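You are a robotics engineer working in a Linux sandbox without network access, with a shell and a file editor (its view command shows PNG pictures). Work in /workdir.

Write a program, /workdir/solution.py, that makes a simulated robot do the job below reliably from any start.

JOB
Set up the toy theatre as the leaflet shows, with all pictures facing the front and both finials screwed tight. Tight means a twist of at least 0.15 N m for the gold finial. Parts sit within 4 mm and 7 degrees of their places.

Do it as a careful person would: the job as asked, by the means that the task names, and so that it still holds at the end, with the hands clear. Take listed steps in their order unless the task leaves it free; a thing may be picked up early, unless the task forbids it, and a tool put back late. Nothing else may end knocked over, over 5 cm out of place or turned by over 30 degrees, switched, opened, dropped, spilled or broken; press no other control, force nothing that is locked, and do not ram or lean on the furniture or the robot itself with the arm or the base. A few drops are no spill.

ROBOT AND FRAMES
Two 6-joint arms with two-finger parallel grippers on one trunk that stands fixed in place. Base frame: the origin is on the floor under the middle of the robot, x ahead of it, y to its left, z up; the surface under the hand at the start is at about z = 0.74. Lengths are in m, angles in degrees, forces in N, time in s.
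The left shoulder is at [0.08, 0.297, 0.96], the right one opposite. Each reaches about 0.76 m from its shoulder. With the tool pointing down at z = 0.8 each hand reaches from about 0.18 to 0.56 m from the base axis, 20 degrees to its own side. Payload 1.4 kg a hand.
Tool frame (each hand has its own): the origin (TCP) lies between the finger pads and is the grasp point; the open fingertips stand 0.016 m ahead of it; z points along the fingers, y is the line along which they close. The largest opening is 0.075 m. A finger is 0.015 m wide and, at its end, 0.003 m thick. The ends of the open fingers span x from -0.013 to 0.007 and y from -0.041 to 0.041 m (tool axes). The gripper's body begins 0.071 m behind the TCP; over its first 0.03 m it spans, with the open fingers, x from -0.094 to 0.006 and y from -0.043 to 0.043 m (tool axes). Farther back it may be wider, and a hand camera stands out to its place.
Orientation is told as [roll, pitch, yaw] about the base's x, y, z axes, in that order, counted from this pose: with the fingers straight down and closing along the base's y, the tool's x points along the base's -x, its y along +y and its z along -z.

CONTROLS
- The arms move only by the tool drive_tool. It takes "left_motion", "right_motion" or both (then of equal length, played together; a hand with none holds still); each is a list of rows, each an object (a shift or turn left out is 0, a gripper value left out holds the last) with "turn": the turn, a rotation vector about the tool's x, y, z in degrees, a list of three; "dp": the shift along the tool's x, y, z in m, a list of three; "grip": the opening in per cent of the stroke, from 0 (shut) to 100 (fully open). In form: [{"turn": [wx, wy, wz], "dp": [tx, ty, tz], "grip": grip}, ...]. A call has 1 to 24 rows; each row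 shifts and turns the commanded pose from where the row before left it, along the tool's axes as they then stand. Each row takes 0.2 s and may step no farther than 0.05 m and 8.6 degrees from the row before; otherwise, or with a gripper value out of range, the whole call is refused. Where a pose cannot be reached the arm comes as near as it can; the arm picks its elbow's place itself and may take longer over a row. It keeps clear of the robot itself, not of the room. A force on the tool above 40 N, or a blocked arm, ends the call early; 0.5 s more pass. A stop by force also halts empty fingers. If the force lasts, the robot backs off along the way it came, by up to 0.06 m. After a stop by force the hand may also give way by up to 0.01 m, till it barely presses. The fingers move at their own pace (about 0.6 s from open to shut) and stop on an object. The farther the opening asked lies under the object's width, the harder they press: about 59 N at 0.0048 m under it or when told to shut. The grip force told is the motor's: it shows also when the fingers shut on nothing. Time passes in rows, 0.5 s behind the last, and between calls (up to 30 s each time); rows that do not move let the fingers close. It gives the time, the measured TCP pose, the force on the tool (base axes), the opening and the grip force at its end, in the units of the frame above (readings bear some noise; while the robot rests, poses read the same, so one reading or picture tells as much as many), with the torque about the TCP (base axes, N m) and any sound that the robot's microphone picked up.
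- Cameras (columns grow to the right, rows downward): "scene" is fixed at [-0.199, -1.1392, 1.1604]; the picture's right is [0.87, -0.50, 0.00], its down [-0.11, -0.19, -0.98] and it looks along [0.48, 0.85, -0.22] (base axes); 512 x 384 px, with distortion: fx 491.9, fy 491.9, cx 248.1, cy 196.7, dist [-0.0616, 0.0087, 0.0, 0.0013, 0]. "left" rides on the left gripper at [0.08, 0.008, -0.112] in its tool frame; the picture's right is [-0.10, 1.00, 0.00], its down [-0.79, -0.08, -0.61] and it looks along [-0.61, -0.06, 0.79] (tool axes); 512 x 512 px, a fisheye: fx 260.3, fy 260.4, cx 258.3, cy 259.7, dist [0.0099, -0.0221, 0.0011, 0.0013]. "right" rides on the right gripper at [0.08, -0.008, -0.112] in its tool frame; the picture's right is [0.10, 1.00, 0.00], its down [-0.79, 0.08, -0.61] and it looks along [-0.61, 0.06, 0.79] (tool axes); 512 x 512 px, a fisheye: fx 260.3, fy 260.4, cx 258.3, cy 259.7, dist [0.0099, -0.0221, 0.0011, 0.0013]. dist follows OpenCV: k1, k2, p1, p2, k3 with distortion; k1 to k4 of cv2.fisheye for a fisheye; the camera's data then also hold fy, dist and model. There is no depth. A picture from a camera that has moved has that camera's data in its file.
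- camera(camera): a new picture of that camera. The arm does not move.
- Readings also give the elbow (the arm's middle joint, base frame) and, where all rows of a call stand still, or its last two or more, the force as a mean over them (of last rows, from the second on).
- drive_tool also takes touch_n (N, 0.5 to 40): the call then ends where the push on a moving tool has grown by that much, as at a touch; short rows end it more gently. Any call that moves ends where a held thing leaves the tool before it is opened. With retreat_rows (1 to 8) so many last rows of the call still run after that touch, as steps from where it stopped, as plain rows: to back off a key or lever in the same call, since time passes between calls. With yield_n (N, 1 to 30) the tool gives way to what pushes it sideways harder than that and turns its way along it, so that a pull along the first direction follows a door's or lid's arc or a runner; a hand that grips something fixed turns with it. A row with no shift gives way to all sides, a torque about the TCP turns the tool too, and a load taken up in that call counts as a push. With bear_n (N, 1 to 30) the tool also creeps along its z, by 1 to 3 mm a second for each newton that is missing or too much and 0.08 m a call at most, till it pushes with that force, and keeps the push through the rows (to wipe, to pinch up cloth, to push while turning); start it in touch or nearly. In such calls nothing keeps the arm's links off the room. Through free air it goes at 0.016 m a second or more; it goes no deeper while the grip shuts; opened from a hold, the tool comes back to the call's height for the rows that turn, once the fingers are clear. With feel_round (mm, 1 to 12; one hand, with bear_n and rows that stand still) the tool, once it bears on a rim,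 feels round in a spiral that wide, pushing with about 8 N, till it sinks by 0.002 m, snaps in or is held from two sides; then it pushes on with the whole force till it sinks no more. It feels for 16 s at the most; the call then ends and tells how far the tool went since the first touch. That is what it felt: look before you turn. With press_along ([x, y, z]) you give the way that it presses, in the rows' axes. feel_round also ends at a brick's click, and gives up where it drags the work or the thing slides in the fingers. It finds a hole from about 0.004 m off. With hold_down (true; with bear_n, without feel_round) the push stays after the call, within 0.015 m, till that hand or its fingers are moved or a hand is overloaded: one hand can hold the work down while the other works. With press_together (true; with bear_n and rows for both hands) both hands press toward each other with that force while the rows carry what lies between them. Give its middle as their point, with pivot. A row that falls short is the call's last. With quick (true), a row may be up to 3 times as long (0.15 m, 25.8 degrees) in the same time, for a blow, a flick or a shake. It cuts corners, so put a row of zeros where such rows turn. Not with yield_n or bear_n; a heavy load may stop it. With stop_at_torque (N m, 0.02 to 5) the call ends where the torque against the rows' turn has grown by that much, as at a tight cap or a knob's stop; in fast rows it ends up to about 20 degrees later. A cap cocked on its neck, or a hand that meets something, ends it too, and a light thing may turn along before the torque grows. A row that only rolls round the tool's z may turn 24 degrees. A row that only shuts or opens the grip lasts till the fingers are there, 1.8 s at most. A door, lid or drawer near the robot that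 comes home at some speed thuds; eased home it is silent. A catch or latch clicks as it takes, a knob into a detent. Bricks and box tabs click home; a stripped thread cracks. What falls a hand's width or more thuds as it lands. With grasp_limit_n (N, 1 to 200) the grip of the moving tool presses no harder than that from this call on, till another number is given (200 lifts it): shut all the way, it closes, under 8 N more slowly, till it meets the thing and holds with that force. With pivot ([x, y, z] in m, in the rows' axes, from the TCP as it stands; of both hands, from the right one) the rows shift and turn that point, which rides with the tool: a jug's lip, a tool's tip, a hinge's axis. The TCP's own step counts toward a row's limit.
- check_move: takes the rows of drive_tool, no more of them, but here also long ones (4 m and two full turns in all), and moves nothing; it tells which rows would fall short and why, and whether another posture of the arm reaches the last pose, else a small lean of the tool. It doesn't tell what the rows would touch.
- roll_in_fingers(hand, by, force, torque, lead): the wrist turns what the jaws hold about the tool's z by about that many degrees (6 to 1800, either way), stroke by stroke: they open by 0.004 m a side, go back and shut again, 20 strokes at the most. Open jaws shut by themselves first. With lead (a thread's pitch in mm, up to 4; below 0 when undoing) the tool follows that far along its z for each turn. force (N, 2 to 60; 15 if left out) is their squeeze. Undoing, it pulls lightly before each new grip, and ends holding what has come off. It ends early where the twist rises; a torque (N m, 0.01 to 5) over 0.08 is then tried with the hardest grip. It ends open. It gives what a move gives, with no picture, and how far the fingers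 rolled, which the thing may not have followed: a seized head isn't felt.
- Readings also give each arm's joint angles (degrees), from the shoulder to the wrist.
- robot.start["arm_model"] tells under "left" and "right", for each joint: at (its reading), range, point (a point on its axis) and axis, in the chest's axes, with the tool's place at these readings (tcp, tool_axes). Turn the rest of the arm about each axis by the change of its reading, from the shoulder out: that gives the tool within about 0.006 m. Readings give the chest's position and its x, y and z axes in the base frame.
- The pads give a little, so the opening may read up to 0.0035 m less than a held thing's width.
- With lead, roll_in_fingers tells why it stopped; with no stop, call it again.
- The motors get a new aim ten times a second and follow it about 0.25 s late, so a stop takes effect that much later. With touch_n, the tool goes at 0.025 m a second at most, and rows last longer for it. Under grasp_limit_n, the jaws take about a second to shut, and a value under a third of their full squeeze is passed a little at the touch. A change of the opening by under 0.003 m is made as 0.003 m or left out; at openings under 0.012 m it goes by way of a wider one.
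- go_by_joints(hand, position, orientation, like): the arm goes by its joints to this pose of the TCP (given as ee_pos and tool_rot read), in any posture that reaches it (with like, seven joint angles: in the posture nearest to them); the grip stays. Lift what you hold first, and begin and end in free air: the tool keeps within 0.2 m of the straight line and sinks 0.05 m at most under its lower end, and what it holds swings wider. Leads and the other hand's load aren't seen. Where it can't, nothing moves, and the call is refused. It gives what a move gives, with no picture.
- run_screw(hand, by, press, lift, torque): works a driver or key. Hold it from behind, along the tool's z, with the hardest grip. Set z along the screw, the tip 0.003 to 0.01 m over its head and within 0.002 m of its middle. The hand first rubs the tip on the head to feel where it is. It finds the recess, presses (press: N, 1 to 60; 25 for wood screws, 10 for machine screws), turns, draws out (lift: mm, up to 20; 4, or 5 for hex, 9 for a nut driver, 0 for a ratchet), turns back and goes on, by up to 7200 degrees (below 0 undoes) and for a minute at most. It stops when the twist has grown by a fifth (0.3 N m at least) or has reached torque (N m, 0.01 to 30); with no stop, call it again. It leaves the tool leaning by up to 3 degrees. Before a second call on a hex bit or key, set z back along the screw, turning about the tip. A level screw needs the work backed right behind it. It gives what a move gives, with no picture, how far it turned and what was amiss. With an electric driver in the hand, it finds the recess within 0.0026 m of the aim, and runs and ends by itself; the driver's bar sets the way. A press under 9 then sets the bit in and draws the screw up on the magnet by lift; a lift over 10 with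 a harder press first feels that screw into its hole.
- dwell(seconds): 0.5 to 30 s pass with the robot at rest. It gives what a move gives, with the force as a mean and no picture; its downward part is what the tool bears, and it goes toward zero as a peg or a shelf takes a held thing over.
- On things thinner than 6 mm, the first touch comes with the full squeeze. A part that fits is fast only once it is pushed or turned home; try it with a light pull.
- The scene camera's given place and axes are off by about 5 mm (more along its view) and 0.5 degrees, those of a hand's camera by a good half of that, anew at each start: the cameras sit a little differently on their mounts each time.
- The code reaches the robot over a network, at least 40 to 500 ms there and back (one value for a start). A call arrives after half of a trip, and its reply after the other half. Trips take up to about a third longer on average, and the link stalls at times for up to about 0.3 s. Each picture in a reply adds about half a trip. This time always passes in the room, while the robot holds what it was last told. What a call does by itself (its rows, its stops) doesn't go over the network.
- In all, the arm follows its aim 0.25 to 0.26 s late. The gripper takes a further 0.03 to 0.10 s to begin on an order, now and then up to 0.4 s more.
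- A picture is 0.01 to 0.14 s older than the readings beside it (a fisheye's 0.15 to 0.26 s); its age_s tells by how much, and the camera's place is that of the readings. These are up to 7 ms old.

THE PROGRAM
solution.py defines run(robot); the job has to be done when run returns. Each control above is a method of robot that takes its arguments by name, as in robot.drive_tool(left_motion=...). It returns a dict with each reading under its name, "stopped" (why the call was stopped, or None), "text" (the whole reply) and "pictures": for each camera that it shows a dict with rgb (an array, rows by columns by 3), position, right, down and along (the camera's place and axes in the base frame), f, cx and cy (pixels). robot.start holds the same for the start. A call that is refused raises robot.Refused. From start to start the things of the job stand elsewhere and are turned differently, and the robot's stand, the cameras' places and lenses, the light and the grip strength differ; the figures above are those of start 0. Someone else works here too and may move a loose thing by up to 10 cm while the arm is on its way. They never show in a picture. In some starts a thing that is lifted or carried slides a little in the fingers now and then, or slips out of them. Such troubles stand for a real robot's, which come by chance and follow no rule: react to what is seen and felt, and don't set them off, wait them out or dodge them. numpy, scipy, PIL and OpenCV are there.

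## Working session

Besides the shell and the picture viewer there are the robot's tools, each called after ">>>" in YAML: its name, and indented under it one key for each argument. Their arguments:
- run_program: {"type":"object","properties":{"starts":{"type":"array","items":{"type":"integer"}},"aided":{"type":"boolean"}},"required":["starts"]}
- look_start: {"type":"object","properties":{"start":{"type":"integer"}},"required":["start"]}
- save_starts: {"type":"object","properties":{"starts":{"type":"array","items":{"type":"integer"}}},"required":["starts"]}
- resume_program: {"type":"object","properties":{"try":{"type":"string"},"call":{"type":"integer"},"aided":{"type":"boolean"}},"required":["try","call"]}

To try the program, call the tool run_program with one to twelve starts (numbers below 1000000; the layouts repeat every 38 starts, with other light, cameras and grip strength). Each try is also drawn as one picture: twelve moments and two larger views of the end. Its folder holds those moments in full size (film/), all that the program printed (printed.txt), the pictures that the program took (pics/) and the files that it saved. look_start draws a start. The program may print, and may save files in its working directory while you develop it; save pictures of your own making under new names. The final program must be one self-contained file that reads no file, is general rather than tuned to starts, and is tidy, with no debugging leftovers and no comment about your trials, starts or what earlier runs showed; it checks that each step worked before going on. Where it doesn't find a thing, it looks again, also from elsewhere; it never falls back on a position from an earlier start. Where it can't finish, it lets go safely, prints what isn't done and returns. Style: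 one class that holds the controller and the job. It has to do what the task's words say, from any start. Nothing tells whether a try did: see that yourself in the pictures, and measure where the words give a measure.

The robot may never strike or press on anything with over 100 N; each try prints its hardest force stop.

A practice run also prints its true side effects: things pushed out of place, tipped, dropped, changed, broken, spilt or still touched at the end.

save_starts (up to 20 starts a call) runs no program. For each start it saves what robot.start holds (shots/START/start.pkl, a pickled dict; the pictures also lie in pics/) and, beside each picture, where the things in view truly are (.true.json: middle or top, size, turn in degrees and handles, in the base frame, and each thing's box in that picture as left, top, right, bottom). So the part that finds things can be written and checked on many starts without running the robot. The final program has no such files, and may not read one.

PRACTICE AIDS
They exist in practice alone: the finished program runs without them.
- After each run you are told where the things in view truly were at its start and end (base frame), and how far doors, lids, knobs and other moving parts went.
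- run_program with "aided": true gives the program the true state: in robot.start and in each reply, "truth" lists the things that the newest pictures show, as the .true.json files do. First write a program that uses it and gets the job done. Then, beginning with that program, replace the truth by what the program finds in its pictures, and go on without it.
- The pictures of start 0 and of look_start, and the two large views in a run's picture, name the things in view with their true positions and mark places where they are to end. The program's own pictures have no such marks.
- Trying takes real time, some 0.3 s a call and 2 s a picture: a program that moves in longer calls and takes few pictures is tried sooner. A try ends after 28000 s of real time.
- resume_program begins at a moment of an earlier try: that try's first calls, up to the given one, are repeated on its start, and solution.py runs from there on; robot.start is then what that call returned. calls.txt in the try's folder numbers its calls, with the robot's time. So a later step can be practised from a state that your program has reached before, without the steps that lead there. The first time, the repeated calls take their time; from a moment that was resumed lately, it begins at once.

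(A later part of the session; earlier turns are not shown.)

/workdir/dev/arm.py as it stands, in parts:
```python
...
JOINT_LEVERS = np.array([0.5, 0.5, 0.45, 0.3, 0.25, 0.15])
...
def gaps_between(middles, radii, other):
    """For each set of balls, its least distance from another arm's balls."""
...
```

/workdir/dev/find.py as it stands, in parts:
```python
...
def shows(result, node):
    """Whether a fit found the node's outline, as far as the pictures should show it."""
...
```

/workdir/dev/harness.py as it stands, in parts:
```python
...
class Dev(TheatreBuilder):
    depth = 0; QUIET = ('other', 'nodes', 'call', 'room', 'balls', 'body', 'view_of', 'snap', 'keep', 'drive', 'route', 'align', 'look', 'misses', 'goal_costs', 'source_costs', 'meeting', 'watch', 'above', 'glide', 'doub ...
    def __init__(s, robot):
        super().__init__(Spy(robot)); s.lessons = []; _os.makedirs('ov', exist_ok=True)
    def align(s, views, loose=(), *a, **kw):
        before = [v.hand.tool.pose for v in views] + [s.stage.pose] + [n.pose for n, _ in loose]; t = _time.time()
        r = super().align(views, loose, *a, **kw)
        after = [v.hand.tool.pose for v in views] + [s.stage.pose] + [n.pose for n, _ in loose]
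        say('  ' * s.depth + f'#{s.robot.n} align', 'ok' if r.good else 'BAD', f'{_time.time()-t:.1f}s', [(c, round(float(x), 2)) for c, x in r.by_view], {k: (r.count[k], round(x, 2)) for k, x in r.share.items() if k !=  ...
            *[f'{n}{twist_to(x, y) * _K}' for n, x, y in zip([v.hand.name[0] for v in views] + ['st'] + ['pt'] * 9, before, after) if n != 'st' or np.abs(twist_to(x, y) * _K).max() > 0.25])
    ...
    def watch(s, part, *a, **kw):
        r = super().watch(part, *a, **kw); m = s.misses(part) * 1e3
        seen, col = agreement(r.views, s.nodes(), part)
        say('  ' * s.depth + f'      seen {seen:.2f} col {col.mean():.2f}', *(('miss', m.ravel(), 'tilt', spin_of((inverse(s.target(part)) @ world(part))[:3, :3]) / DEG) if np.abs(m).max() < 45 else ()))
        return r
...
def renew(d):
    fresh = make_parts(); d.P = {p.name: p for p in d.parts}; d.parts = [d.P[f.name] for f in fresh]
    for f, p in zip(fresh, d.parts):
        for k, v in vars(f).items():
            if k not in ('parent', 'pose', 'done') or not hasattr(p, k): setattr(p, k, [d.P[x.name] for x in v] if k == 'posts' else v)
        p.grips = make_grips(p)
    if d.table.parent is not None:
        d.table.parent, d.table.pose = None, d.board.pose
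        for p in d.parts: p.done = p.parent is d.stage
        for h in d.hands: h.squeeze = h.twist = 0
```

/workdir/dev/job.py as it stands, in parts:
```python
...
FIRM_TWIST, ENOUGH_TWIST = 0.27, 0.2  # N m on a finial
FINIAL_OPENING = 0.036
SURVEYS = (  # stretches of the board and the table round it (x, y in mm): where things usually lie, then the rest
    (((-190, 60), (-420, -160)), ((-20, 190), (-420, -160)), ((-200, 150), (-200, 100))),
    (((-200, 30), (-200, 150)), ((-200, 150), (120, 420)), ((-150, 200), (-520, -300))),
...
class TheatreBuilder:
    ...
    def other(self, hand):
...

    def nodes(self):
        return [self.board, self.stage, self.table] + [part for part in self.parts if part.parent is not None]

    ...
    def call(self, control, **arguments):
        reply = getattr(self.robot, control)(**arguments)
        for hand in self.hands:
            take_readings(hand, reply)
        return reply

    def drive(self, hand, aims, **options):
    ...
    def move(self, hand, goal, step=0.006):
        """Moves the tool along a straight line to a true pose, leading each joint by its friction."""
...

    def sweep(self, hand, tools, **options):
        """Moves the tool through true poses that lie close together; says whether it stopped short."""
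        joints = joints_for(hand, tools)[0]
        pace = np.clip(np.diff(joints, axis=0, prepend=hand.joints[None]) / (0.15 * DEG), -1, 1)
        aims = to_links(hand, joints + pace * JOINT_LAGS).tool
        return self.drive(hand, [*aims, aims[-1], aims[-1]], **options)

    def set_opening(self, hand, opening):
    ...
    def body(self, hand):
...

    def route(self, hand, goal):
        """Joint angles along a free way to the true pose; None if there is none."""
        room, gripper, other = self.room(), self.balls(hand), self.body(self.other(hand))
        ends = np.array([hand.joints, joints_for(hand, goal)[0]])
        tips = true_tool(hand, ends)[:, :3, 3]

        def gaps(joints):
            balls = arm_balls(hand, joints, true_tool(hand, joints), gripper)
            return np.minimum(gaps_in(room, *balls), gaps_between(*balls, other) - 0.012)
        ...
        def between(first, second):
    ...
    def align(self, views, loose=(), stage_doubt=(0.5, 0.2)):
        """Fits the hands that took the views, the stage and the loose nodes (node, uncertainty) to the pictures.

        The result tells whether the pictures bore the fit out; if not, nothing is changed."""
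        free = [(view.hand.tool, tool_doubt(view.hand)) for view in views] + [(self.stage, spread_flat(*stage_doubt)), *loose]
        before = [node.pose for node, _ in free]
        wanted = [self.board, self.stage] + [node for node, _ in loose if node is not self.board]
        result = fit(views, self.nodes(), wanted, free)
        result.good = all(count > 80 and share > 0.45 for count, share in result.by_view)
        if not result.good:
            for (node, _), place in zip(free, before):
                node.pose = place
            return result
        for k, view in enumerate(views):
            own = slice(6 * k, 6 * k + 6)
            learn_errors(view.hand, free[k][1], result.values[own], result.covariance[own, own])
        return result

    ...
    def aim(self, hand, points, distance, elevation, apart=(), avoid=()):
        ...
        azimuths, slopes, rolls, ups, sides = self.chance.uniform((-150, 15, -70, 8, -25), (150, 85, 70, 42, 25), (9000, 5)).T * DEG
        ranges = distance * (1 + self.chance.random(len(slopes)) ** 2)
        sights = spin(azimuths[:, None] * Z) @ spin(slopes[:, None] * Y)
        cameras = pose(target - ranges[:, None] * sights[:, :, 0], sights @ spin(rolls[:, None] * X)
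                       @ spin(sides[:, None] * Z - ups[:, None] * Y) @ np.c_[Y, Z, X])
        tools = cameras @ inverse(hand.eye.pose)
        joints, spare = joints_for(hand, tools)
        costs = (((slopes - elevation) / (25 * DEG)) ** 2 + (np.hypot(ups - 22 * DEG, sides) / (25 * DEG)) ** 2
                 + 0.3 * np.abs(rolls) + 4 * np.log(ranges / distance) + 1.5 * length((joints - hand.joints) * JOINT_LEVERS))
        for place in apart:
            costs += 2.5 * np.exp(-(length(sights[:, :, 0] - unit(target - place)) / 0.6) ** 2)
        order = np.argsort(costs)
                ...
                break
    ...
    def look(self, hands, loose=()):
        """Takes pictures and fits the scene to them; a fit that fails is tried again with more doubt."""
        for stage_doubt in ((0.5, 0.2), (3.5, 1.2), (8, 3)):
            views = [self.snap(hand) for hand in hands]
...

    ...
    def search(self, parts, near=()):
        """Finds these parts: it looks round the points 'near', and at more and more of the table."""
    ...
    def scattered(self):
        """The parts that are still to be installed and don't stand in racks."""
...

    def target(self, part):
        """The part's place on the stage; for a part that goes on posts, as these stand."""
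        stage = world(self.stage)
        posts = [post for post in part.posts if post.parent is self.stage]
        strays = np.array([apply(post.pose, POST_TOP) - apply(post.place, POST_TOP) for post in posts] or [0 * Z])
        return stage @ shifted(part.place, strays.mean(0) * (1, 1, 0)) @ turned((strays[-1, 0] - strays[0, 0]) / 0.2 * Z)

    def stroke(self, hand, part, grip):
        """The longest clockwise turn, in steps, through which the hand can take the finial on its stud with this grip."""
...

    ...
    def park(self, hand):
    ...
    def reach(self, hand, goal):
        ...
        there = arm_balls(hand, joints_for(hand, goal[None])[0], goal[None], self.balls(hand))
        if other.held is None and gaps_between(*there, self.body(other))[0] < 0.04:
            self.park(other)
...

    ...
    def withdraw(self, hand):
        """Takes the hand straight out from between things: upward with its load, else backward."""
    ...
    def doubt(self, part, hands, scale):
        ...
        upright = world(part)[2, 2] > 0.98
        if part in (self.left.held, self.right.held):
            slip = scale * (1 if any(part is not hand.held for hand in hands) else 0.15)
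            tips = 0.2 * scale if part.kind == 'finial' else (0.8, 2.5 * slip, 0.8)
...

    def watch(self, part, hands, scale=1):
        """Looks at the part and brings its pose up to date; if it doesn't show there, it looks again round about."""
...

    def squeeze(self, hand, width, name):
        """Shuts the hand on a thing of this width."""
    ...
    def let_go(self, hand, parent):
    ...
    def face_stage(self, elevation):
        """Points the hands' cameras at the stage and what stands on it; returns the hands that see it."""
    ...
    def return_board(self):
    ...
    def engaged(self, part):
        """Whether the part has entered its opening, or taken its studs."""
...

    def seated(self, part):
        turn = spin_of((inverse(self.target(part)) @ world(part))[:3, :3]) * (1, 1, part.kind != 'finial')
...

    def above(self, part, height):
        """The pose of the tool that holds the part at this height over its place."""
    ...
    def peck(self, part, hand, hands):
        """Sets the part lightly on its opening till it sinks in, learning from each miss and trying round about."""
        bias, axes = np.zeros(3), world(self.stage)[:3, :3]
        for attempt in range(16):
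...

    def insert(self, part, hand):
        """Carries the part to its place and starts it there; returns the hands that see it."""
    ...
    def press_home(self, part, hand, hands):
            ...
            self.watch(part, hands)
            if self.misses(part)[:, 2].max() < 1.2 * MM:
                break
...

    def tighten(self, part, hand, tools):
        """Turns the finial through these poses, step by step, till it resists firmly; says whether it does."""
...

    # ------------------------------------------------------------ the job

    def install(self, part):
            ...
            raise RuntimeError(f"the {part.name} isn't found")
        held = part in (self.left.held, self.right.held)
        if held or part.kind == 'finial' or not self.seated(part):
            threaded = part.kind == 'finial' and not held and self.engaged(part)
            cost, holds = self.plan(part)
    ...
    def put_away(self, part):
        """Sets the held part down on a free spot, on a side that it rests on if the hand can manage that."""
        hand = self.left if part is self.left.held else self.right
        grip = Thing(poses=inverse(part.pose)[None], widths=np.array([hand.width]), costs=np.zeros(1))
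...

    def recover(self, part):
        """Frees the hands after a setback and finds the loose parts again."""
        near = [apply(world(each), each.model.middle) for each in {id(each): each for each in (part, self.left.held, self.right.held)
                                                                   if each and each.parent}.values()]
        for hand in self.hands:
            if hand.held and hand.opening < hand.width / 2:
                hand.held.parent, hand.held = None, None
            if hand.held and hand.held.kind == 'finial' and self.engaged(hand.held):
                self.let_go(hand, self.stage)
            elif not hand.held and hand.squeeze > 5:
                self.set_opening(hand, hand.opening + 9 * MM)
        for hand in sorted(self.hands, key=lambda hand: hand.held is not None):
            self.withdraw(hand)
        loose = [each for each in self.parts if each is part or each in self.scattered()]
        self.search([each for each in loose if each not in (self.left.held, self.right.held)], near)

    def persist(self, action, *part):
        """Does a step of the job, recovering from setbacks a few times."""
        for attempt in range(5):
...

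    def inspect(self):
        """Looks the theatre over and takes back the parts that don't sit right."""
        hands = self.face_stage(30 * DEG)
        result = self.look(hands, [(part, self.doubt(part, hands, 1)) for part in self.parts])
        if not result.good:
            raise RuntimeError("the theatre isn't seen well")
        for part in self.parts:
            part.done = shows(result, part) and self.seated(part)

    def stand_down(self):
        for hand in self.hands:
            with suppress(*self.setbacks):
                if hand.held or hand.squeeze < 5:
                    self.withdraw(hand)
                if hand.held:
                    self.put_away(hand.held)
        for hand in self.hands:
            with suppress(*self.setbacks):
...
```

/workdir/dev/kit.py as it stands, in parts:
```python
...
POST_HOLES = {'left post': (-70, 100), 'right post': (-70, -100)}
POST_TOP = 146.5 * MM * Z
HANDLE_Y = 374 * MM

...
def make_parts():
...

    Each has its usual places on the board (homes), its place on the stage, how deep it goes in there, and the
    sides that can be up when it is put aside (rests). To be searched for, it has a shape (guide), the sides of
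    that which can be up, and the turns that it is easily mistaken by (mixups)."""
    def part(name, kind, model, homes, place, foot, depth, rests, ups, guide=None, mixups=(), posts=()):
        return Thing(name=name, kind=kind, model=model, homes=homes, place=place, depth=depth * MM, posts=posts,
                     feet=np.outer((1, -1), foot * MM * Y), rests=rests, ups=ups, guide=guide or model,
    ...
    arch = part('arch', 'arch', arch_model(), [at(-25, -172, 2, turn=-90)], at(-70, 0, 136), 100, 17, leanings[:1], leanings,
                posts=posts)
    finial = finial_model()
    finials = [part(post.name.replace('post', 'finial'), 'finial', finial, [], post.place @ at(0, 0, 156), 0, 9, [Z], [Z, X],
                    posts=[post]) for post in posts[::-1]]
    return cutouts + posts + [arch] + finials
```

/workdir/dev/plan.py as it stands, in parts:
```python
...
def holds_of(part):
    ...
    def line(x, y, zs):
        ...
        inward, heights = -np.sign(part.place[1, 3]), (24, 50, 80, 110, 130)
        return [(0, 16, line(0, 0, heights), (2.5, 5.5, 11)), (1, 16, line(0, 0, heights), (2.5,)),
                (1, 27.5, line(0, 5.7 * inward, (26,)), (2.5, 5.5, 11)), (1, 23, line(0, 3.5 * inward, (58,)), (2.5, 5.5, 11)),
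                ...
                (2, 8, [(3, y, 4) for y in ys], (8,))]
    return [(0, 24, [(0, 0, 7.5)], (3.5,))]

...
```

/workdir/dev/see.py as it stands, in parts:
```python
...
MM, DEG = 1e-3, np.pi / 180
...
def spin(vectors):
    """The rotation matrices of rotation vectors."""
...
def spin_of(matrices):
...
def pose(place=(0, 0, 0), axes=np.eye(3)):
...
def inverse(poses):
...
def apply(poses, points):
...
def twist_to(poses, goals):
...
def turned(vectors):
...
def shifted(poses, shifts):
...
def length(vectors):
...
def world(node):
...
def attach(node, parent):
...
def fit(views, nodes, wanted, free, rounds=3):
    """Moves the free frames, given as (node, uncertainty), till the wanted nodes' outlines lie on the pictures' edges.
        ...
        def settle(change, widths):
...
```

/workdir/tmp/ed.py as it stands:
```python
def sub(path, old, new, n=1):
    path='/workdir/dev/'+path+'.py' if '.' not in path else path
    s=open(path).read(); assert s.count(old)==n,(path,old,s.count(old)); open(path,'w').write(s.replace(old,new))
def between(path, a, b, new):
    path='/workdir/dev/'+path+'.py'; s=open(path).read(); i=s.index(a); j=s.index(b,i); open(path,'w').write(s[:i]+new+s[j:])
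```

```bash
cd /workdir && cp -r dev dev_ctx9_backup && cat > tmp/e1.py <<'EOF'
from ed import *
# ---- bearers
sub('kit', "guide=None, mixups=(), posts=()):", "guide=None, mixups=(), bearers=()):")
sub('kit', "depth=depth * MM, posts=posts,", "depth=depth * MM, bearers=bearers,")
sub('kit', "                posts=posts)\n", "                bearers=posts)\n")
sub('kit', "posts=[post]) for post in posts[::-1]]", "bearers=[post, arch]) for post in posts[::-1]]")
sub('kit', "POST_TOP = 146.5 * MM * Z\n", "")
sub('kit', '''    Each has its usual places on the board (homes), its place on the stage, how deep it goes in there, and the
    sides that can be up when it is put aside (rests). To be searched for, it has a shape (guide), the sides of
    that which can be up, and the turns that it is easily mistaken by (mixups)."""''',
'''    Each has its usual places on the board (homes), its place on the stage, how deep it goes in there, the parts
    that are under its feet there (bearers), and the sides that can be up when it is put aside (rests).
    To be searched for, it has a shape (guide), the sides of that which can be up, and the turns that it is
    easily mistaken by (mixups)."""''')
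sub('harness', "if k == 'posts' else v", "if k == 'bearers' else v")
sub('off', "if k == 'posts' else v", "if k == 'bearers' else v")
between('job', "    def target(self, part):", "    def stroke(", '''    def target(self, part):
        """The part's place on the stage; for a part that other parts bear, as these stand."""
        strays = np.array([apply(bearer.pose @ inverse(bearer.place) @ part.place, foot) - apply(part.place, foot)
                           for bearer, foot in zip(part.bearers, part.feet) if bearer.parent is self.stage] or [0 * Z])
        slant = (strays[-1, 0] - strays[0, 0]) / 0.2
        return world(self.stage) @ shifted(part.place, strays.mean(0) * (1, 1, 0)) @ turned(slant * Z)

''')
# ---- holds
sub('plan', "(1, 16, line(0, 0, heights), (2.5,)),", "(1, 16, line(2, 0, heights), (2.5,)),")
sub('plan', "return [(0, 24, [(0, 0, 7.5)], (3.5,))]", "return [(0, 24, [(0, 0, 8)], (2.5,))]")
# ---- looking
sub('job', "result.good = all(count > 80 and share > 0.45 for count, share in result.by_view)",
    "result.good = shows(result, self.stage) and all(count > 80 and share > 0.45 for count, share in result.by_view)")
sub('job', "for stage_doubt in ((0.5, 0.2), (3.5, 1.2), (8, 3)):", "for stage_doubt in ((0.5, 0.2), (3.5, 1.2), (8, 3), (20, 8)):")
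sub('job', '''+ 0.3 * np.abs(rolls) + 4 * np.log(ranges / distance) + 1.5 * length((joints - hand.joints) * JOINT_LEVERS))''',
'''+ 0.3 * np.abs(rolls) + 4 * np.log(ranges / distance) + 1.5 * length((joints - hand.joints) * JOINT_LEVERS)
                 + 30 * np.maximum(self.crossing(hand, tools), 0))''')
sub('job', '''    def route(self, hand, goal):''', '''    def crossing(self, hand, tools):
        """How far the hand would reach across the other one at these poses."""
        return hand.side * (self.other(hand).tool.pose[1, 3] - tools[..., 1, 3])

    def route(self, hand, goal):''')
sub('job', "if other.held is None and gaps_between(*there, self.body(other))[0] < 0.04:",
    "if other.held is None and (self.crossing(hand, goal) > 0 or gaps_between(*there, self.body(other))[0] < 0.04):")
between('job', "    def watch(self, part, hands, scale=1):", "    def squeeze(", '''    def guesses(self, part, share):
        """Other poses that the part may have taken: turned in the fingers, sunk into its place, leaning in its rack."""
        if self.holder(part):
            return part.parent.pose @ turned(np.outer((-50, -25, 25, 50), DEG * Y)) @ part.pose if share < 0.45 else []
        if length(self.misses(part)).max() < 0.02:
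            return [self.target(part)]
        if part.kind == 'cutout' and world(part)[2, 2] > 0.98:
            return self.board.pose @ part.homes[0] @ turned(np.outer((-4, 4), DEG * Y))
        return []

    def second_guess(self, part, hands, result):
        """Fits the part alone to the result's views from other poses too, and keeps the one that shows best."""
        name, best = part.name, part.pose
        for guess in self.guesses(part, result.share[name]):
            part.pose = inverse(world(part.parent)) @ guess
            trial = fit(result.views, self.nodes(), [part], [(part, self.doubt(part, hands, 3 if self.holder(part) else 1))])
            if trial.share[name] > result.share[name] + 0.03 and trial.count[name] > 0.7 * result.count[name]:
                best, result.share[name], result.count[name] = part.pose, trial.share[name], trial.count[name]
        part.pose = best

    def watch(self, part, hands, scale=1):
        """Looks at the part and brings its pose up to date; if it doesn't show there, it looks again round about."""
        before = part.pose
        for doubt in (scale, 6):
            bearers = [(each, self.doubt(each, hands, 0.5)) for each in part.bearers if each.parent is self.stage]
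            result = self.look(hands, [(part, self.doubt(part, hands, doubt)), *bearers])
            if result.good:
                self.second_guess(part, hands, result)
                if shows(result, part):
                    return result
            part.pose = before
        raise RuntimeError(f"the {part.name} isn't seen where it should be")

''')
sub('job', '''    def nodes(self):''', '''    def holder(self, part):
        return next((hand for hand in self.hands if hand.held is part), None)

    def nodes(self):''')
sub('job', "        if part in (self.left.held, self.right.held):\n            slip", "        if self.holder(part):\n            slip")
sub('job', "held = part in (self.left.held, self.right.held)", "held = self.holder(part)")
sub('job', "hand = self.left if part is self.left.held else self.right", "hand = self.holder(part)")
# ---- fitting
between('job', "    def seated(self, part):", "    def above(", '''    def threaded(self, part):
        """Whether the part is a finial that has caught its stud's thread."""
        return part.kind == 'finial' and self.engaged(part) and self.misses(part)[0, 2] < THREAD_HEIGHT + 0.6 * MM

    def seated(self, part):
        misses = self.misses(part)
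        turn = spin_of((inverse(self.target(part)) @ world(part))[:3, :3]) * (1, 1, part.kind != 'finial')
        return np.abs(misses[:, 2]).max() < 3.5 * MM and length(misses[:, :2]).max() < 4 * MM and length(turn) < 6 * DEG

''')
between('job', "        bias, axes = np.zeros(3), world", "    def insert(", '''        drift, axes = np.zeros(3), world(self.stage)[:3, :3]
        for attempt in range(22):
            self.move(hand, self.above(part, part.depth + 7 * MM), 0.004)
            if part.bearers or attempt % 4 == 0:
                self.watch(part, hands)
            offset = 0.55 * MM * np.sqrt(max(attempt - 2, 0)) * spin(2.4 * attempt * Z) @ X - drift / (attempt + 0.7)
            self.move(hand, shifted(self.above(part, part.depth - 3.5 * MM), axes @ offset), 0.002)
            self.watch(part, hands)
            if self.engaged(part):
                return
            drift += np.clip(self.misses(part).mean(0) * (1, 1, 0) - offset, -3 * MM, 3 * MM)
        raise RuntimeError(f"the {part.name} doesn't go in")

''')
sub('job', "if self.misses(part)[:, 2].max() < 1.2 * MM:", "if self.misses(part)[:, 2].max() < 2.5 * MM:")
sub('job', "FINIAL_OPENING = 0.036\n", "FINIAL_OPENING = 0.036\nTHREAD_HEIGHT = 5.8 * MM  # how far a finial runs down its stud\n")
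sub('job', '''    def sweep(self, hand, tools, **options):''', '''    def settle(self, hand, goal):
        """Moves the tool a short way to a true pose, and makes up for it if it comes to rest beside that."""
        aim = goal
        for _ in range(3):
            miss = goal[:3, 3] - hand.tool.pose[:3, 3]
            if length(miss) < 1.5 * MM:
                break
            self.move(hand, aim, 0.004)
            aim = shifted(aim, 0.7 * np.clip(goal[:3, 3] - hand.tool.pose[:3, 3], -3 * MM, 3 * MM))

    def sweep(self, hand, tools, **options):''')
between('job', "    def tighten(self, part, hand, tools):", "    # ------------------------------------------------------------ the job", '''    def regrip(self, part, hand, tool):
        """Shuts the fingers on the finial at this pose, or a little higher if they meet the arch as well."""
        for lift in (0, 2 * MM, 4 * MM):
            self.settle(hand, shifted(tool, lift * Z))
            self.squeeze(hand, hand.width, part.name)
            if hand.opening < hand.width:
                return
            self.set_opening(hand, FINIAL_OPENING)
        raise RuntimeError(f"the fingers don't get a clean hold on the {part.name}")

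    def tighten(self, part, hand, tools):
        """Turns the finial through these poses, step by step, till it resists firmly; says whether it does."""
        def twist_at(tool):
            self.sweep(hand, tool[None])
            return hand.twist

        frictions = ndimage.median_filter([twist_at(tool) for tool in tools[1:]], 3, mode='mirror')
        self.sweep(hand, tools[::-1])
        self.regrip(part, hand, tools[0])
        twists = []
        for tool, friction in zip(tools[1:], frictions):
            twists.append(twist_at(tool) - friction)
            if twists[-1] > FIRM_TWIST or np.sum(np.array(twists) > ENOUGH_TWIST) == 6:
                return True
        return False

    def screw(self, part, hand, hands):
        """Runs the finial that the hand holds on its stud down, stroke by stroke, and tightens it."""
        def stroke(press):
            stray = np.clip(self.misses(part)[0], (-3 * MM, -3 * MM, 0), (3 * MM, 3 * MM, THREAD_HEIGHT))
            return self.target(part) @ pose(stray - press * Z) @ turns @ grip

        def turn_back(tools):
            self.sweep(hand, tools[length(twist_to(hand.tool.pose, tools)[:, 3:]).argmin()::-1])

        grip = inverse(part.pose)
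        turns = self.stroke(hand, part, grip)
        for press in (4 * MM, 6 * MM, 6 * MM):
            turn_back(stroke(press))
            resists = self.sweep(hand, stroke(press)[1:], stop_at_torque=0.12)
            self.watch(part, hands)
            if self.threaded(part):
                break
        else:
            raise RuntimeError(f"the {part.name} doesn't catch the thread")
        attach(part, self.stage)
        hand.held = None
        for count in range(800 // len(turns)):
            self.set_opening(hand, FINIAL_OPENING)
            turn_back(stroke(0))
            if resists or count % 2 == 0:
                self.watch(part, hands)
            if not resists:
                self.regrip(part, hand, stroke(0)[0])
                resists = self.sweep(hand, stroke(1.5 * MM)[1:], stop_at_torque=0.12)
            elif self.tighten(part, hand, stroke(0)[:11]):
                self.set_opening(hand, FINIAL_OPENING)
                return
            else:
                resists = False
        raise RuntimeError(f"the {part.name} doesn't get tight")

''')
sub('job', "threaded = part.kind == 'finial' and not held and self.engaged(part)", "threaded = not held and self.threaded(part)")
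between('job', "    def recover(self, part):", "    def persist(", '''    def recover(self, part):
        """Frees the hands after a setback and finds the loose parts again."""
        near = [apply(world(each), each.model.middle) for each in self.parts
                if each.parent and (each is part or self.holder(each))]
        for hand in self.hands:
            if hand.held and hand.opening < hand.width / 2:
                hand.held.parent, hand.held = None, None
            if hand.held and self.threaded(hand.held):
                self.let_go(hand, self.stage)
            elif not hand.held and hand.squeeze > 5 and hand.opening > 1.5 * MM:
                self.set_opening(hand, hand.opening + 9 * MM)
        for hand in sorted(self.hands, key=lambda hand: hand.held is not None):
            self.withdraw(hand)
        if not (part and self.holder(part)):
            self.search([each for each in self.parts if not self.holder(each)
                         and (each is part or each.parent is None or each in self.scattered())], near)

''')
between('job', "    def inspect(self):", "    def stand_down(", '''    def inspect(self):
        """Looks the theatre over, from other sides too if need be, and takes back the parts that don't sit right."""
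        doubtful = self.parts
        for elevation in (30, 50, 15):
            for part in doubtful:
                part.parent, part.pose = self.stage, part.place
            hands = self.face_stage(elevation * DEG)
            result = self.look(hands, [(part, self.doubt(part, hands, 1)) for part in doubtful])
            doubtful = [part for part in doubtful if not (result.good and shows(result, part) and self.seated(part))]
            if not doubtful:
                return
        for part in doubtful:
            part.done = False
        self.search(doubtful)

''')
sub('job', '''        for hand in self.hands:
            with suppress(*self.setbacks):
                self.park(hand)
''', '''        with suppress(*self.setbacks):
            self.return_board()
        for hand in self.hands:
            with suppress(*self.setbacks):
                self.park(hand)
''')
sub('harness', "'reach', 'outlook',", "'reach', 'outlook', 'holder', 'crossing', 'guesses', 'second_guess', 'threaded', 'settle', 'regrip',")
sub('harness', "f'      seen {seen:.2f} col {col.mean():.2f}',", "f'      seen {seen:.2f} col {col.mean():.2f} sh {r.share[part.name]:.2f}',")
EOF
PYTHONPATH=tmp python tmp/e1.py && grep -n "posts\b" dev/job.py; grep -n " in (self\.\| in self\.scattered\| in (\(self\|node\)\|\.index(\|\.remove(" dev/job.py
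```

```text
959:        """The first part that isn't installed; of the two posts, one that can be taken, and the upper one."""
961:        posts = [part for part in waiting if part.kind == 'post' and part.parent is not None]
962:        if waiting[0].kind != 'post' or len(posts) < 2:
964:        return min(posts, key=lambda post: (self.plan(post)[0] == np.inf, -apply(world(post), post.model.middle)[2]))
102:                               if node not in (self.table, self.left.held, self.right.held, *without)])
237:                                                      for arm in (self.body(self.other(hand)), *avoid)], 0)
321:            missing.remove(part)
458:        with supposing(*[(each, self.stage, each.place) for each in self.parts[:self.parts.index(part)]
650:        for place in (self.board.pose, self.swung(hand, 1.15 * pull)):
686:                                 if self.stage in (node, node.parent)])
696:        for part in self.scattered():
714:        for other in self.scattered():
715:            if other is not part and other.parent in (self.board, self.table):
936:                         and (each is part or each.parent is None or each in self.scattered())], near)
951:        for part in self.scattered():
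```

```bash
cd /workdir && grep -n "def second_guess\|def regrip\|def settle\|def threaded\|def crossing\|def holder" dev/job.py
python build.py dev && python -c "import ast;ast.parse(open('solution.py').read());print('ok')" && cat build.py && (timeout 500 python tmp/p2.py 7 2>&1 | tail -3)
```

```text
34:    def holder(self, part):
79:    def settle(self, hand, goal):
114:    def crossing(self, hand, tools):
560:    def second_guess(self, part, hands, result):
743:    def threaded(self, part):
811:    def regrip(self, part, hand, tool):
ok
import sys,re
def body(n): return re.sub(r'^from (see|kit|arm|find|plan|job) import \*\n+','',open(f'/workdir/dev/{n}.py').read(),flags=re.M).strip('\n')
import os
src='\n\n\n'.join(body(n) for n in('see','kit','arm','find','plan','job') if os.path.exists(f'/workdir/dev/{n}.py'))+'\n'
if len(sys.argv)>1:
    main=open(sys.argv[1]).read() if sys.argv[1].endswith('.py') else (f'RESUME={sys.argv[1]!r}\n' if '/' in sys.argv[1] else '')+'def dev_main(d): d.build()\n'
    src+='\n\n'+open('/workdir/dev/harness.py').read()+main
open('/workdir/solution.py','w').write(src); compile(src,'solution.py','exec')
The theatre is set up.
7 [37.  2.]  | fl 1.4 | cr 0.1 | pi 0.3 | oa 0.1 | to 0.3 | mo 1.3 | ni 0.4 | lpo 0.5r16 | rpo 2.5r16>l16 | aar 0.4r24 | rfi 2.0r24 | lfi 3.8l24 24s
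```

>>> run_program:
  starts: [61,55,66,40]

```text
start 61: the program ran to its end; ended at 1536 s after 792 calls; force stops 0; side effects: none; picture: runs/032_start61/film.png
truly, at the start (base frame, m): flower bank cutout middle [0.233, 0.22, 0.765], turned -90.0 degrees; creature cutout middle [0.287, 0.219, 0.796], turned -90.0 degrees; oak tree cutout middle [0.343, 0.27, 0.804], turned -90.0 degrees; pine tree cutout middle [0.343, 0.17, 0.8], turned -90.0 degrees; tower cutout middle [0.34, -0.315, 0.81], turned -90.0 degrees; mountain cutout middle [0.401, 0.22, 0.791], turned -90.0 degrees; night sky cutout middle [0.459, 0.22, 0.815], turned -90.0 degrees; left curtain post middle [0.445, -0.273, 0.829], turned -90.0 degrees; right curtain post middle [0.5, -0.329, 0.754], turned -119.0 degrees; theatre arch middle [0.345, -0.2, 0.774], turned -180.0 degrees; gold finial middle [0.25, -0.265, 0.759], turned -90.0 degrees; gold finial middle [0.254, -0.354, 0.759], turned -146.0 degrees; theatre stage middle [0.37, -0.03, 0.755], turned -90.0 degrees; theatre parts board middle [0.345, -0.03, 0.752], turned -90.0 degrees; folded red t-shirt middle [0.5, -0.564, 0.771], turned -89.0 degrees; folded red t-shirt middle [0.51, -0.56, 0.75], turned -91.0 degrees
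truly, at the end (base frame, m): flower bank cutout middle [0.32, -0.028, 0.772], turned -91.0 degrees; creature cutout middle [0.344, -0.032, 0.804], turned -91.0 degrees; oak tree cutout middle [0.369, 0.029, 0.811], turned -91.0 degrees; pine tree cutout middle [0.367, -0.101, 0.807], turned -90.0 degrees; tower cutout middle [0.391, -0.071, 0.817], turned -90.0 degrees; mountain cutout middle [0.416, -0.03, 0.799], turned -91.0 degrees; night sky cutout middle [0.44, -0.03, 0.823], turned -91.0 degrees; left curtain post middle [0.3, 0.058, 0.835], turned -93.0 degrees; right curtain post middle [0.299, -0.115, 0.835], turned -93.0 degrees; theatre arch middle [0.297, -0.029, 0.909], turned -91.0 degrees; gold finial middle [0.3, 0.071, 0.922], turned 79.0 degrees; gold finial middle [0.297, -0.128, 0.921], turned -55.0 degrees; folded red t-shirt middle [0.5, -0.564, 0.771], turned -89.0 degrees; folded red t-shirt middle [0.51, -0.56, 0.75], turned -91.0 degrees; theatre stage middle [0.37, -0.029, 0.755], turned -91.0 degrees; theatre parts board middle [0.345, -0.03, 0.752], turned -90.0 degrees
The theatre is set up.
real 2508s

start 55: the program ran to its end; ended at 1664 s after 842 calls; force stops 0; side effects: none; picture: runs/032_start55/film.png
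truly, at the start (base frame, m): flower bank cutout middle [0.333, 0.17, 0.765], turned -90.0 degrees; creature cutout middle [0.387, 0.169, 0.796], turned -90.0 degrees; oak tree cutout middle [0.443, 0.22, 0.804], turned -90.0 degrees; pine tree cutout middle [0.443, 0.12, 0.8], turned -90.0 degrees; tower cutout middle [0.44, -0.365, 0.81], turned -90.0 degrees; mountain cutout middle [0.501, 0.17, 0.791], turned -90.0 degrees; night sky cutout middle [0.559, 0.17, 0.815], turned -90.0 degrees; left curtain post middle [0.311, -0.172, 0.754], turned 137.0 degrees; right curtain post middle [0.655, -0.437, 0.751], turned -96.0 degrees; theatre arch middle [0.445, -0.25, 0.774], turned 180.0 degrees; gold finial middle [0.35, -0.315, 0.759], turned -90.0 degrees; gold finial middle [0.341, -0.404, 0.759], turned -123.0 degrees; theatre parts board middle [0.445, -0.08, 0.752], turned -90.0 degrees; theatre stage middle [0.47, -0.08, 0.755], turned -90.0 degrees
truly, at the end (base frame, m): flower bank cutout middle [0.42, -0.079, 0.772], turned -90.0 degrees; creature cutout middle [0.445, -0.082, 0.804], turned -90.0 degrees; oak tree cutout middle [0.469, -0.021, 0.811], turned -91.0 degrees; pine tree cutout middle [0.468, -0.151, 0.807], turned -91.0 degrees; tower cutout middle [0.493, -0.121, 0.817], turned -90.0 degrees; mountain cutout middle [0.517, -0.079, 0.799], turned -90.0 degrees; night sky cutout middle [0.541, -0.08, 0.823], turned -90.0 degrees; left curtain post middle [0.4, 0.008, 0.834], turned -93.0 degrees; right curtain post middle [0.401, -0.166, 0.834], turned -93.0 degrees; theatre arch middle [0.398, -0.079, 0.908], turned -90.0 degrees; gold finial middle [0.401, 0.021, 0.921], turned -95.0 degrees; gold finial middle [0.4, -0.179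, 0.921], turned 10.0 degrees; theatre parts board middle [0.445, -0.08, 0.752], turned -90.0 degrees; theatre stage middle [0.471, -0.079, 0.755], turned -90.0 degrees
The theatre is set up.
real 2727s

start 66: the program ran to its end; ended at 1291 s after 840 calls; force stops 1, the hardest at 54 N; side effects: left post is still touched; picture: runs/032_start66/film.png
truly, at the start (base frame, m): flower bank cutout middle [0.283, 0.27, 0.765], turned -90.0 degrees; creature cutout middle [0.337, 0.269, 0.796], turned -90.0 degrees; oak tree cutout middle [0.393, 0.32, 0.804], turned -90.0 degrees; pine tree cutout middle [0.393, 0.22, 0.8], turned -90.0 degrees; tower cutout middle [0.39, -0.265, 0.81], turned -90.0 degrees; mountain cutout middle [0.451, 0.27, 0.791], turned -90.0 degrees; night sky cutout middle [0.509, 0.27, 0.815], turned -90.0 degrees; left curtain post middle [0.56, -0.3, 0.753], turned -140.0 degrees; right curtain post middle [0.31, -0.348, 0.754], turned 137.0 degrees; theatre arch middle [0.395, -0.15, 0.774], turned -180.0 degrees; gold finial middle [0.3, -0.215, 0.759], turned -90.0 degrees; gold finial middle [0.305, -0.267, 0.759], turned 77.0 degrees; theatre parts board middle [0.395, 0.02, 0.752], turned -90.0 degrees; theatre stage middle [0.42, 0.02, 0.755], turned -90.0 degrees
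truly, at the end (base frame, m): flower bank cutout middle [0.33, 0.106, 0.772], turned -113.0 degrees; creature cutout middle [0.301, 0.111, 0.771], turned -121.0 degrees; oak tree cutout middle [0.392, 0.138, 0.813], turned -113.0 degrees; pine tree cutout middle [0.345, 0.021, 0.807], turned -113.0 degrees; tower cutout middle [0.379, 0.039, 0.817], turned -113.0 degrees; mountain cutout middle [0.418, 0.068, 0.799], turned -113.0 degrees; night sky cutout middle [0.444, 0.057, 0.823], turned -113.0 degrees; left curtain post middle [0.174, 0.284, 0.861], turned -128.0 degrees; right curtain post middle [0.115, 0.141, 0.753], turned -114.0 degrees; theatre arch middle [0.209, 0.172, 0.809], turned -114.0 degrees; gold finial middle [0.188, 0.094, 0.748], turned -102.0 degrees; theatre stage middle [0.376, 0.086, 0.755], turned -113.0 degrees; folded red t-shirt middle [0.55, -0.514, 0.771], turned -89.0 degrees; folded red t-shirt middle [0.56, -0.51, 0.75], turned -91.0 degrees; theatre parts board middle [0.397, 0.027, 0.752], turned -90.0 degrees
setback: stopped in row 19 (right hand): the held thing left the tool; the commanded pose is now the measured one
setback: the arch isn't seen where it should be
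setback: the left finial doesn't go in
setback: stopped in row 22 (left hand): the force on the tool passed its limit at 54 N (the readings are from after the stop); the commanded pose is now the measured one
setback: the left finial isn't seen where it should be
setback: the left finial isn't seen where it should be
setback: stopped in row 17 (left hand): the held thing left the tool; the commanded pose is now the measured one
giving up
Not done: left finial
real 2454s

start 40: the program ran to its end; ended at 1415 s after 754 calls; force stops 0; side effects: right finial is still touched; picture: runs/032_start40/film.png
truly, at the start (base frame, m): flower bank cutout middle [0.383, 0.27, 0.765], turned -90.0 degrees; creature cutout middle [0.437, 0.269, 0.796], turned -90.0 degrees; oak tree cutout middle [0.493, 0.32, 0.804], turned -90.0 degrees; pine tree cutout middle [0.493, 0.22, 0.8], turned -90.0 degrees; tower cutout middle [0.49, -0.265, 0.81], turned -90.0 degrees; mountain cutout middle [0.551, 0.27, 0.791], turned -90.0 degrees; night sky cutout middle [0.609, 0.27, 0.815], turned -90.0 degrees; left curtain post middle [0.392, -0.086, 0.754], turned -130.0 degrees; right curtain post middle [0.566, -0.336, 0.754], turned 61.0 degrees; theatre arch middle [0.495, -0.15, 0.774], turned -180.0 degrees; gold finial middle [0.4, -0.215, 0.759], turned -90.0 degrees; gold finial middle [0.4, -0.295, 0.759], turned -90.0 degrees; theatre parts board middle [0.495, 0.02, 0.752], turned -90.0 degrees; theatre stage middle [0.52, 0.02, 0.755], turned -90.0 degrees; folded red t-shirt middle [0.65, -0.514, 0.771], turned -89.0 degrees; folded red t-shirt middle [0.66, -0.51, 0.75], turned -91.0 degrees
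truly, at the end (base frame, m): flower bank cutout middle [0.422, 0.01, 0.772], turned -82.0 degrees; creature cutout middle [0.458, 0.039, 0.816], turned -65.0 degrees; oak tree cutout middle [0.465, 0.075, 0.811], turned -82.0 degrees; pine tree cutout middle [0.483, -0.058, 0.809], turned -82.0 degrees; tower cutout middle [0.501, -0.025, 0.817], turned -79.0 degrees; mountain cutout middle [0.517, 0.023, 0.799], turned -82.0 degrees; night sky cutout middle [0.541, 0.026, 0.823], turned -82.0 degrees; left curtain post middle [0.324, -0.346, 0.874], turned 40.0 degrees; right curtain post middle [0.457, -0.228, 0.823], turned 37.0 degrees; theatre arch middle [0.431, -0.294, 0.913], turned 40.0 degrees; gold finial middle [0.509, -0.234, 0.894], turned 28.0 degrees; gold finial middle [0.365, -0.351, 0.957], turned -41.0 degrees; folded red t-shirt middle [0.65, -0.514, 0.771], turned -89.0 degrees; folded red t-shirt middle [0.66, -0.51, 0.75], turned -91.0 degrees; theatre parts board middle [0.444, 0.014, 0.752], turned -82.0 degrees; theatre stage middle [0.471, 0.017, 0.755], turned -82.0 degrees
setback: the right hand finds no free way
setback: the fingers missed the arch
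setback: the left finial doesn't catch the thread
setback: the left finial isn't seen where it should be
setback: the left finial isn't seen where it should be
setback: the left finial isn't seen where it should be
setback: the left finial isn't seen where it should be
giving up
Not done: left finial
real 2515s
```

```bash
cd /workdir
for r in 032_start66 032_start40; do echo $r; grep -n '!!\|== checkpoint' runs/$r/log.txt | cut -c1-150; done; cat tmp/f.sh
```

```text
032_start66
29:== checkpoint 9 step t=21.4
33:== checkpoint 9 flower bank t=21.4
94:== checkpoint 50 creature t=104.2
142:== checkpoint 78 pine tree t=139.1
194:== checkpoint 108 oak tree t=179.4
242:== checkpoint 136 tower t=213.4
295:== checkpoint 167 mountain t=254.8
347:== checkpoint 197 night sky t=295.1
416:== checkpoint 244 right post t=351.1
486:== checkpoint 293 left post t=422.0
520:#301 !! move: stopped in row 19 (right hand): the held thing left the tool; the commanded pose is now the measured one
521:== checkpoint 301 RECOVER t=465.5
688:== checkpoint 381 arch t=640.6
719:#403 !! insert: the arch isn't seen where it should be
720:== checkpoint 403 RECOVER t=670.1
777:== checkpoint 445 right finial t=715.1
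929:== checkpoint 592 left finial t=1022.3
1091:#738 !! peck: the left finial doesn't go in
1092:== checkpoint 738 RECOVER t=1169.7
1100:#741 !! travel: stopped in row 22 (left hand): the force on the tool passed its limit at 54 N (the readings are from after the stop); the command
1101:== checkpoint 741 RECOVER t=1180.8
1120:#752 !! set_down: the left finial isn't seen where it should be
1121:== checkpoint 752 RECOVER t=1190.0
1140:#763 !! set_down: the left finial isn't seen where it should be
1141:== checkpoint 763 RECOVER t=1202.8
1151:#766 !! travel: stopped in row 17 (left hand): the held thing left the tool; the commanded pose is now the measured one
1167:#776 !! set_down: the left finial isn't seen where it should be
1263:== checkpoint 840 end t=1291.4
032_start40
77:== checkpoint 29 step t=67.0
81:== checkpoint 29 flower bank t=67.0
134:== checkpoint 62 creature t=124.6
185:== checkpoint 92 pine tree t=167.5
237:== checkpoint 122 oak tree t=212.9
290:== checkpoint 156 tower t=264.0
346:== checkpoint 193 mountain t=315.7
399:== checkpoint 224 night sky t=366.2
603:== checkpoint 370 right post t=617.5
669:== checkpoint 415 left post t=695.9
734:#456 !! insert: the right hand finds no free way
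735:== checkpoint 456 RECOVER t=781.7
779:== checkpoint 483 arch t=830.0
797:#493 !! take: the fingers missed the arch
798:== checkpoint 493 RECOVER t=846.6
880:== checkpoint 536 right finial t=960.0
1002:== checkpoint 653 left finial t=1258.8
1058:#691 !! screw: the left finial doesn't catch the thread
1059:== checkpoint 691 RECOVER t=1339.1
1074:#702 !! insert: the left finial isn't seen where it should be
1075:== checkpoint 702 RECOVER t=1348.9
1090:#713 !! insert: the left finial isn't seen where it should be
1091:== checkpoint 713 RECOVER t=1360.3
1107:#724 !! insert: the left finial isn't seen where it should be
1108:== checkpoint 724 RECOVER t=1371.7
1124:#735 !! insert: the left finial isn't seen where it should be
1138:#745 !! set_down: the left finial isn't seen where it should be
1148:#752 !! drag_board: the fingers missed the board's handle
1156:== checkpoint 754 end t=1415.2
#!/bin/bash
sed -n "$2,$3p" /workdir/runs/$1/log.txt | sed 's/-> None //; s/  */ /g; s/\[ /[/g' | cut -c1-${W:-240}
```

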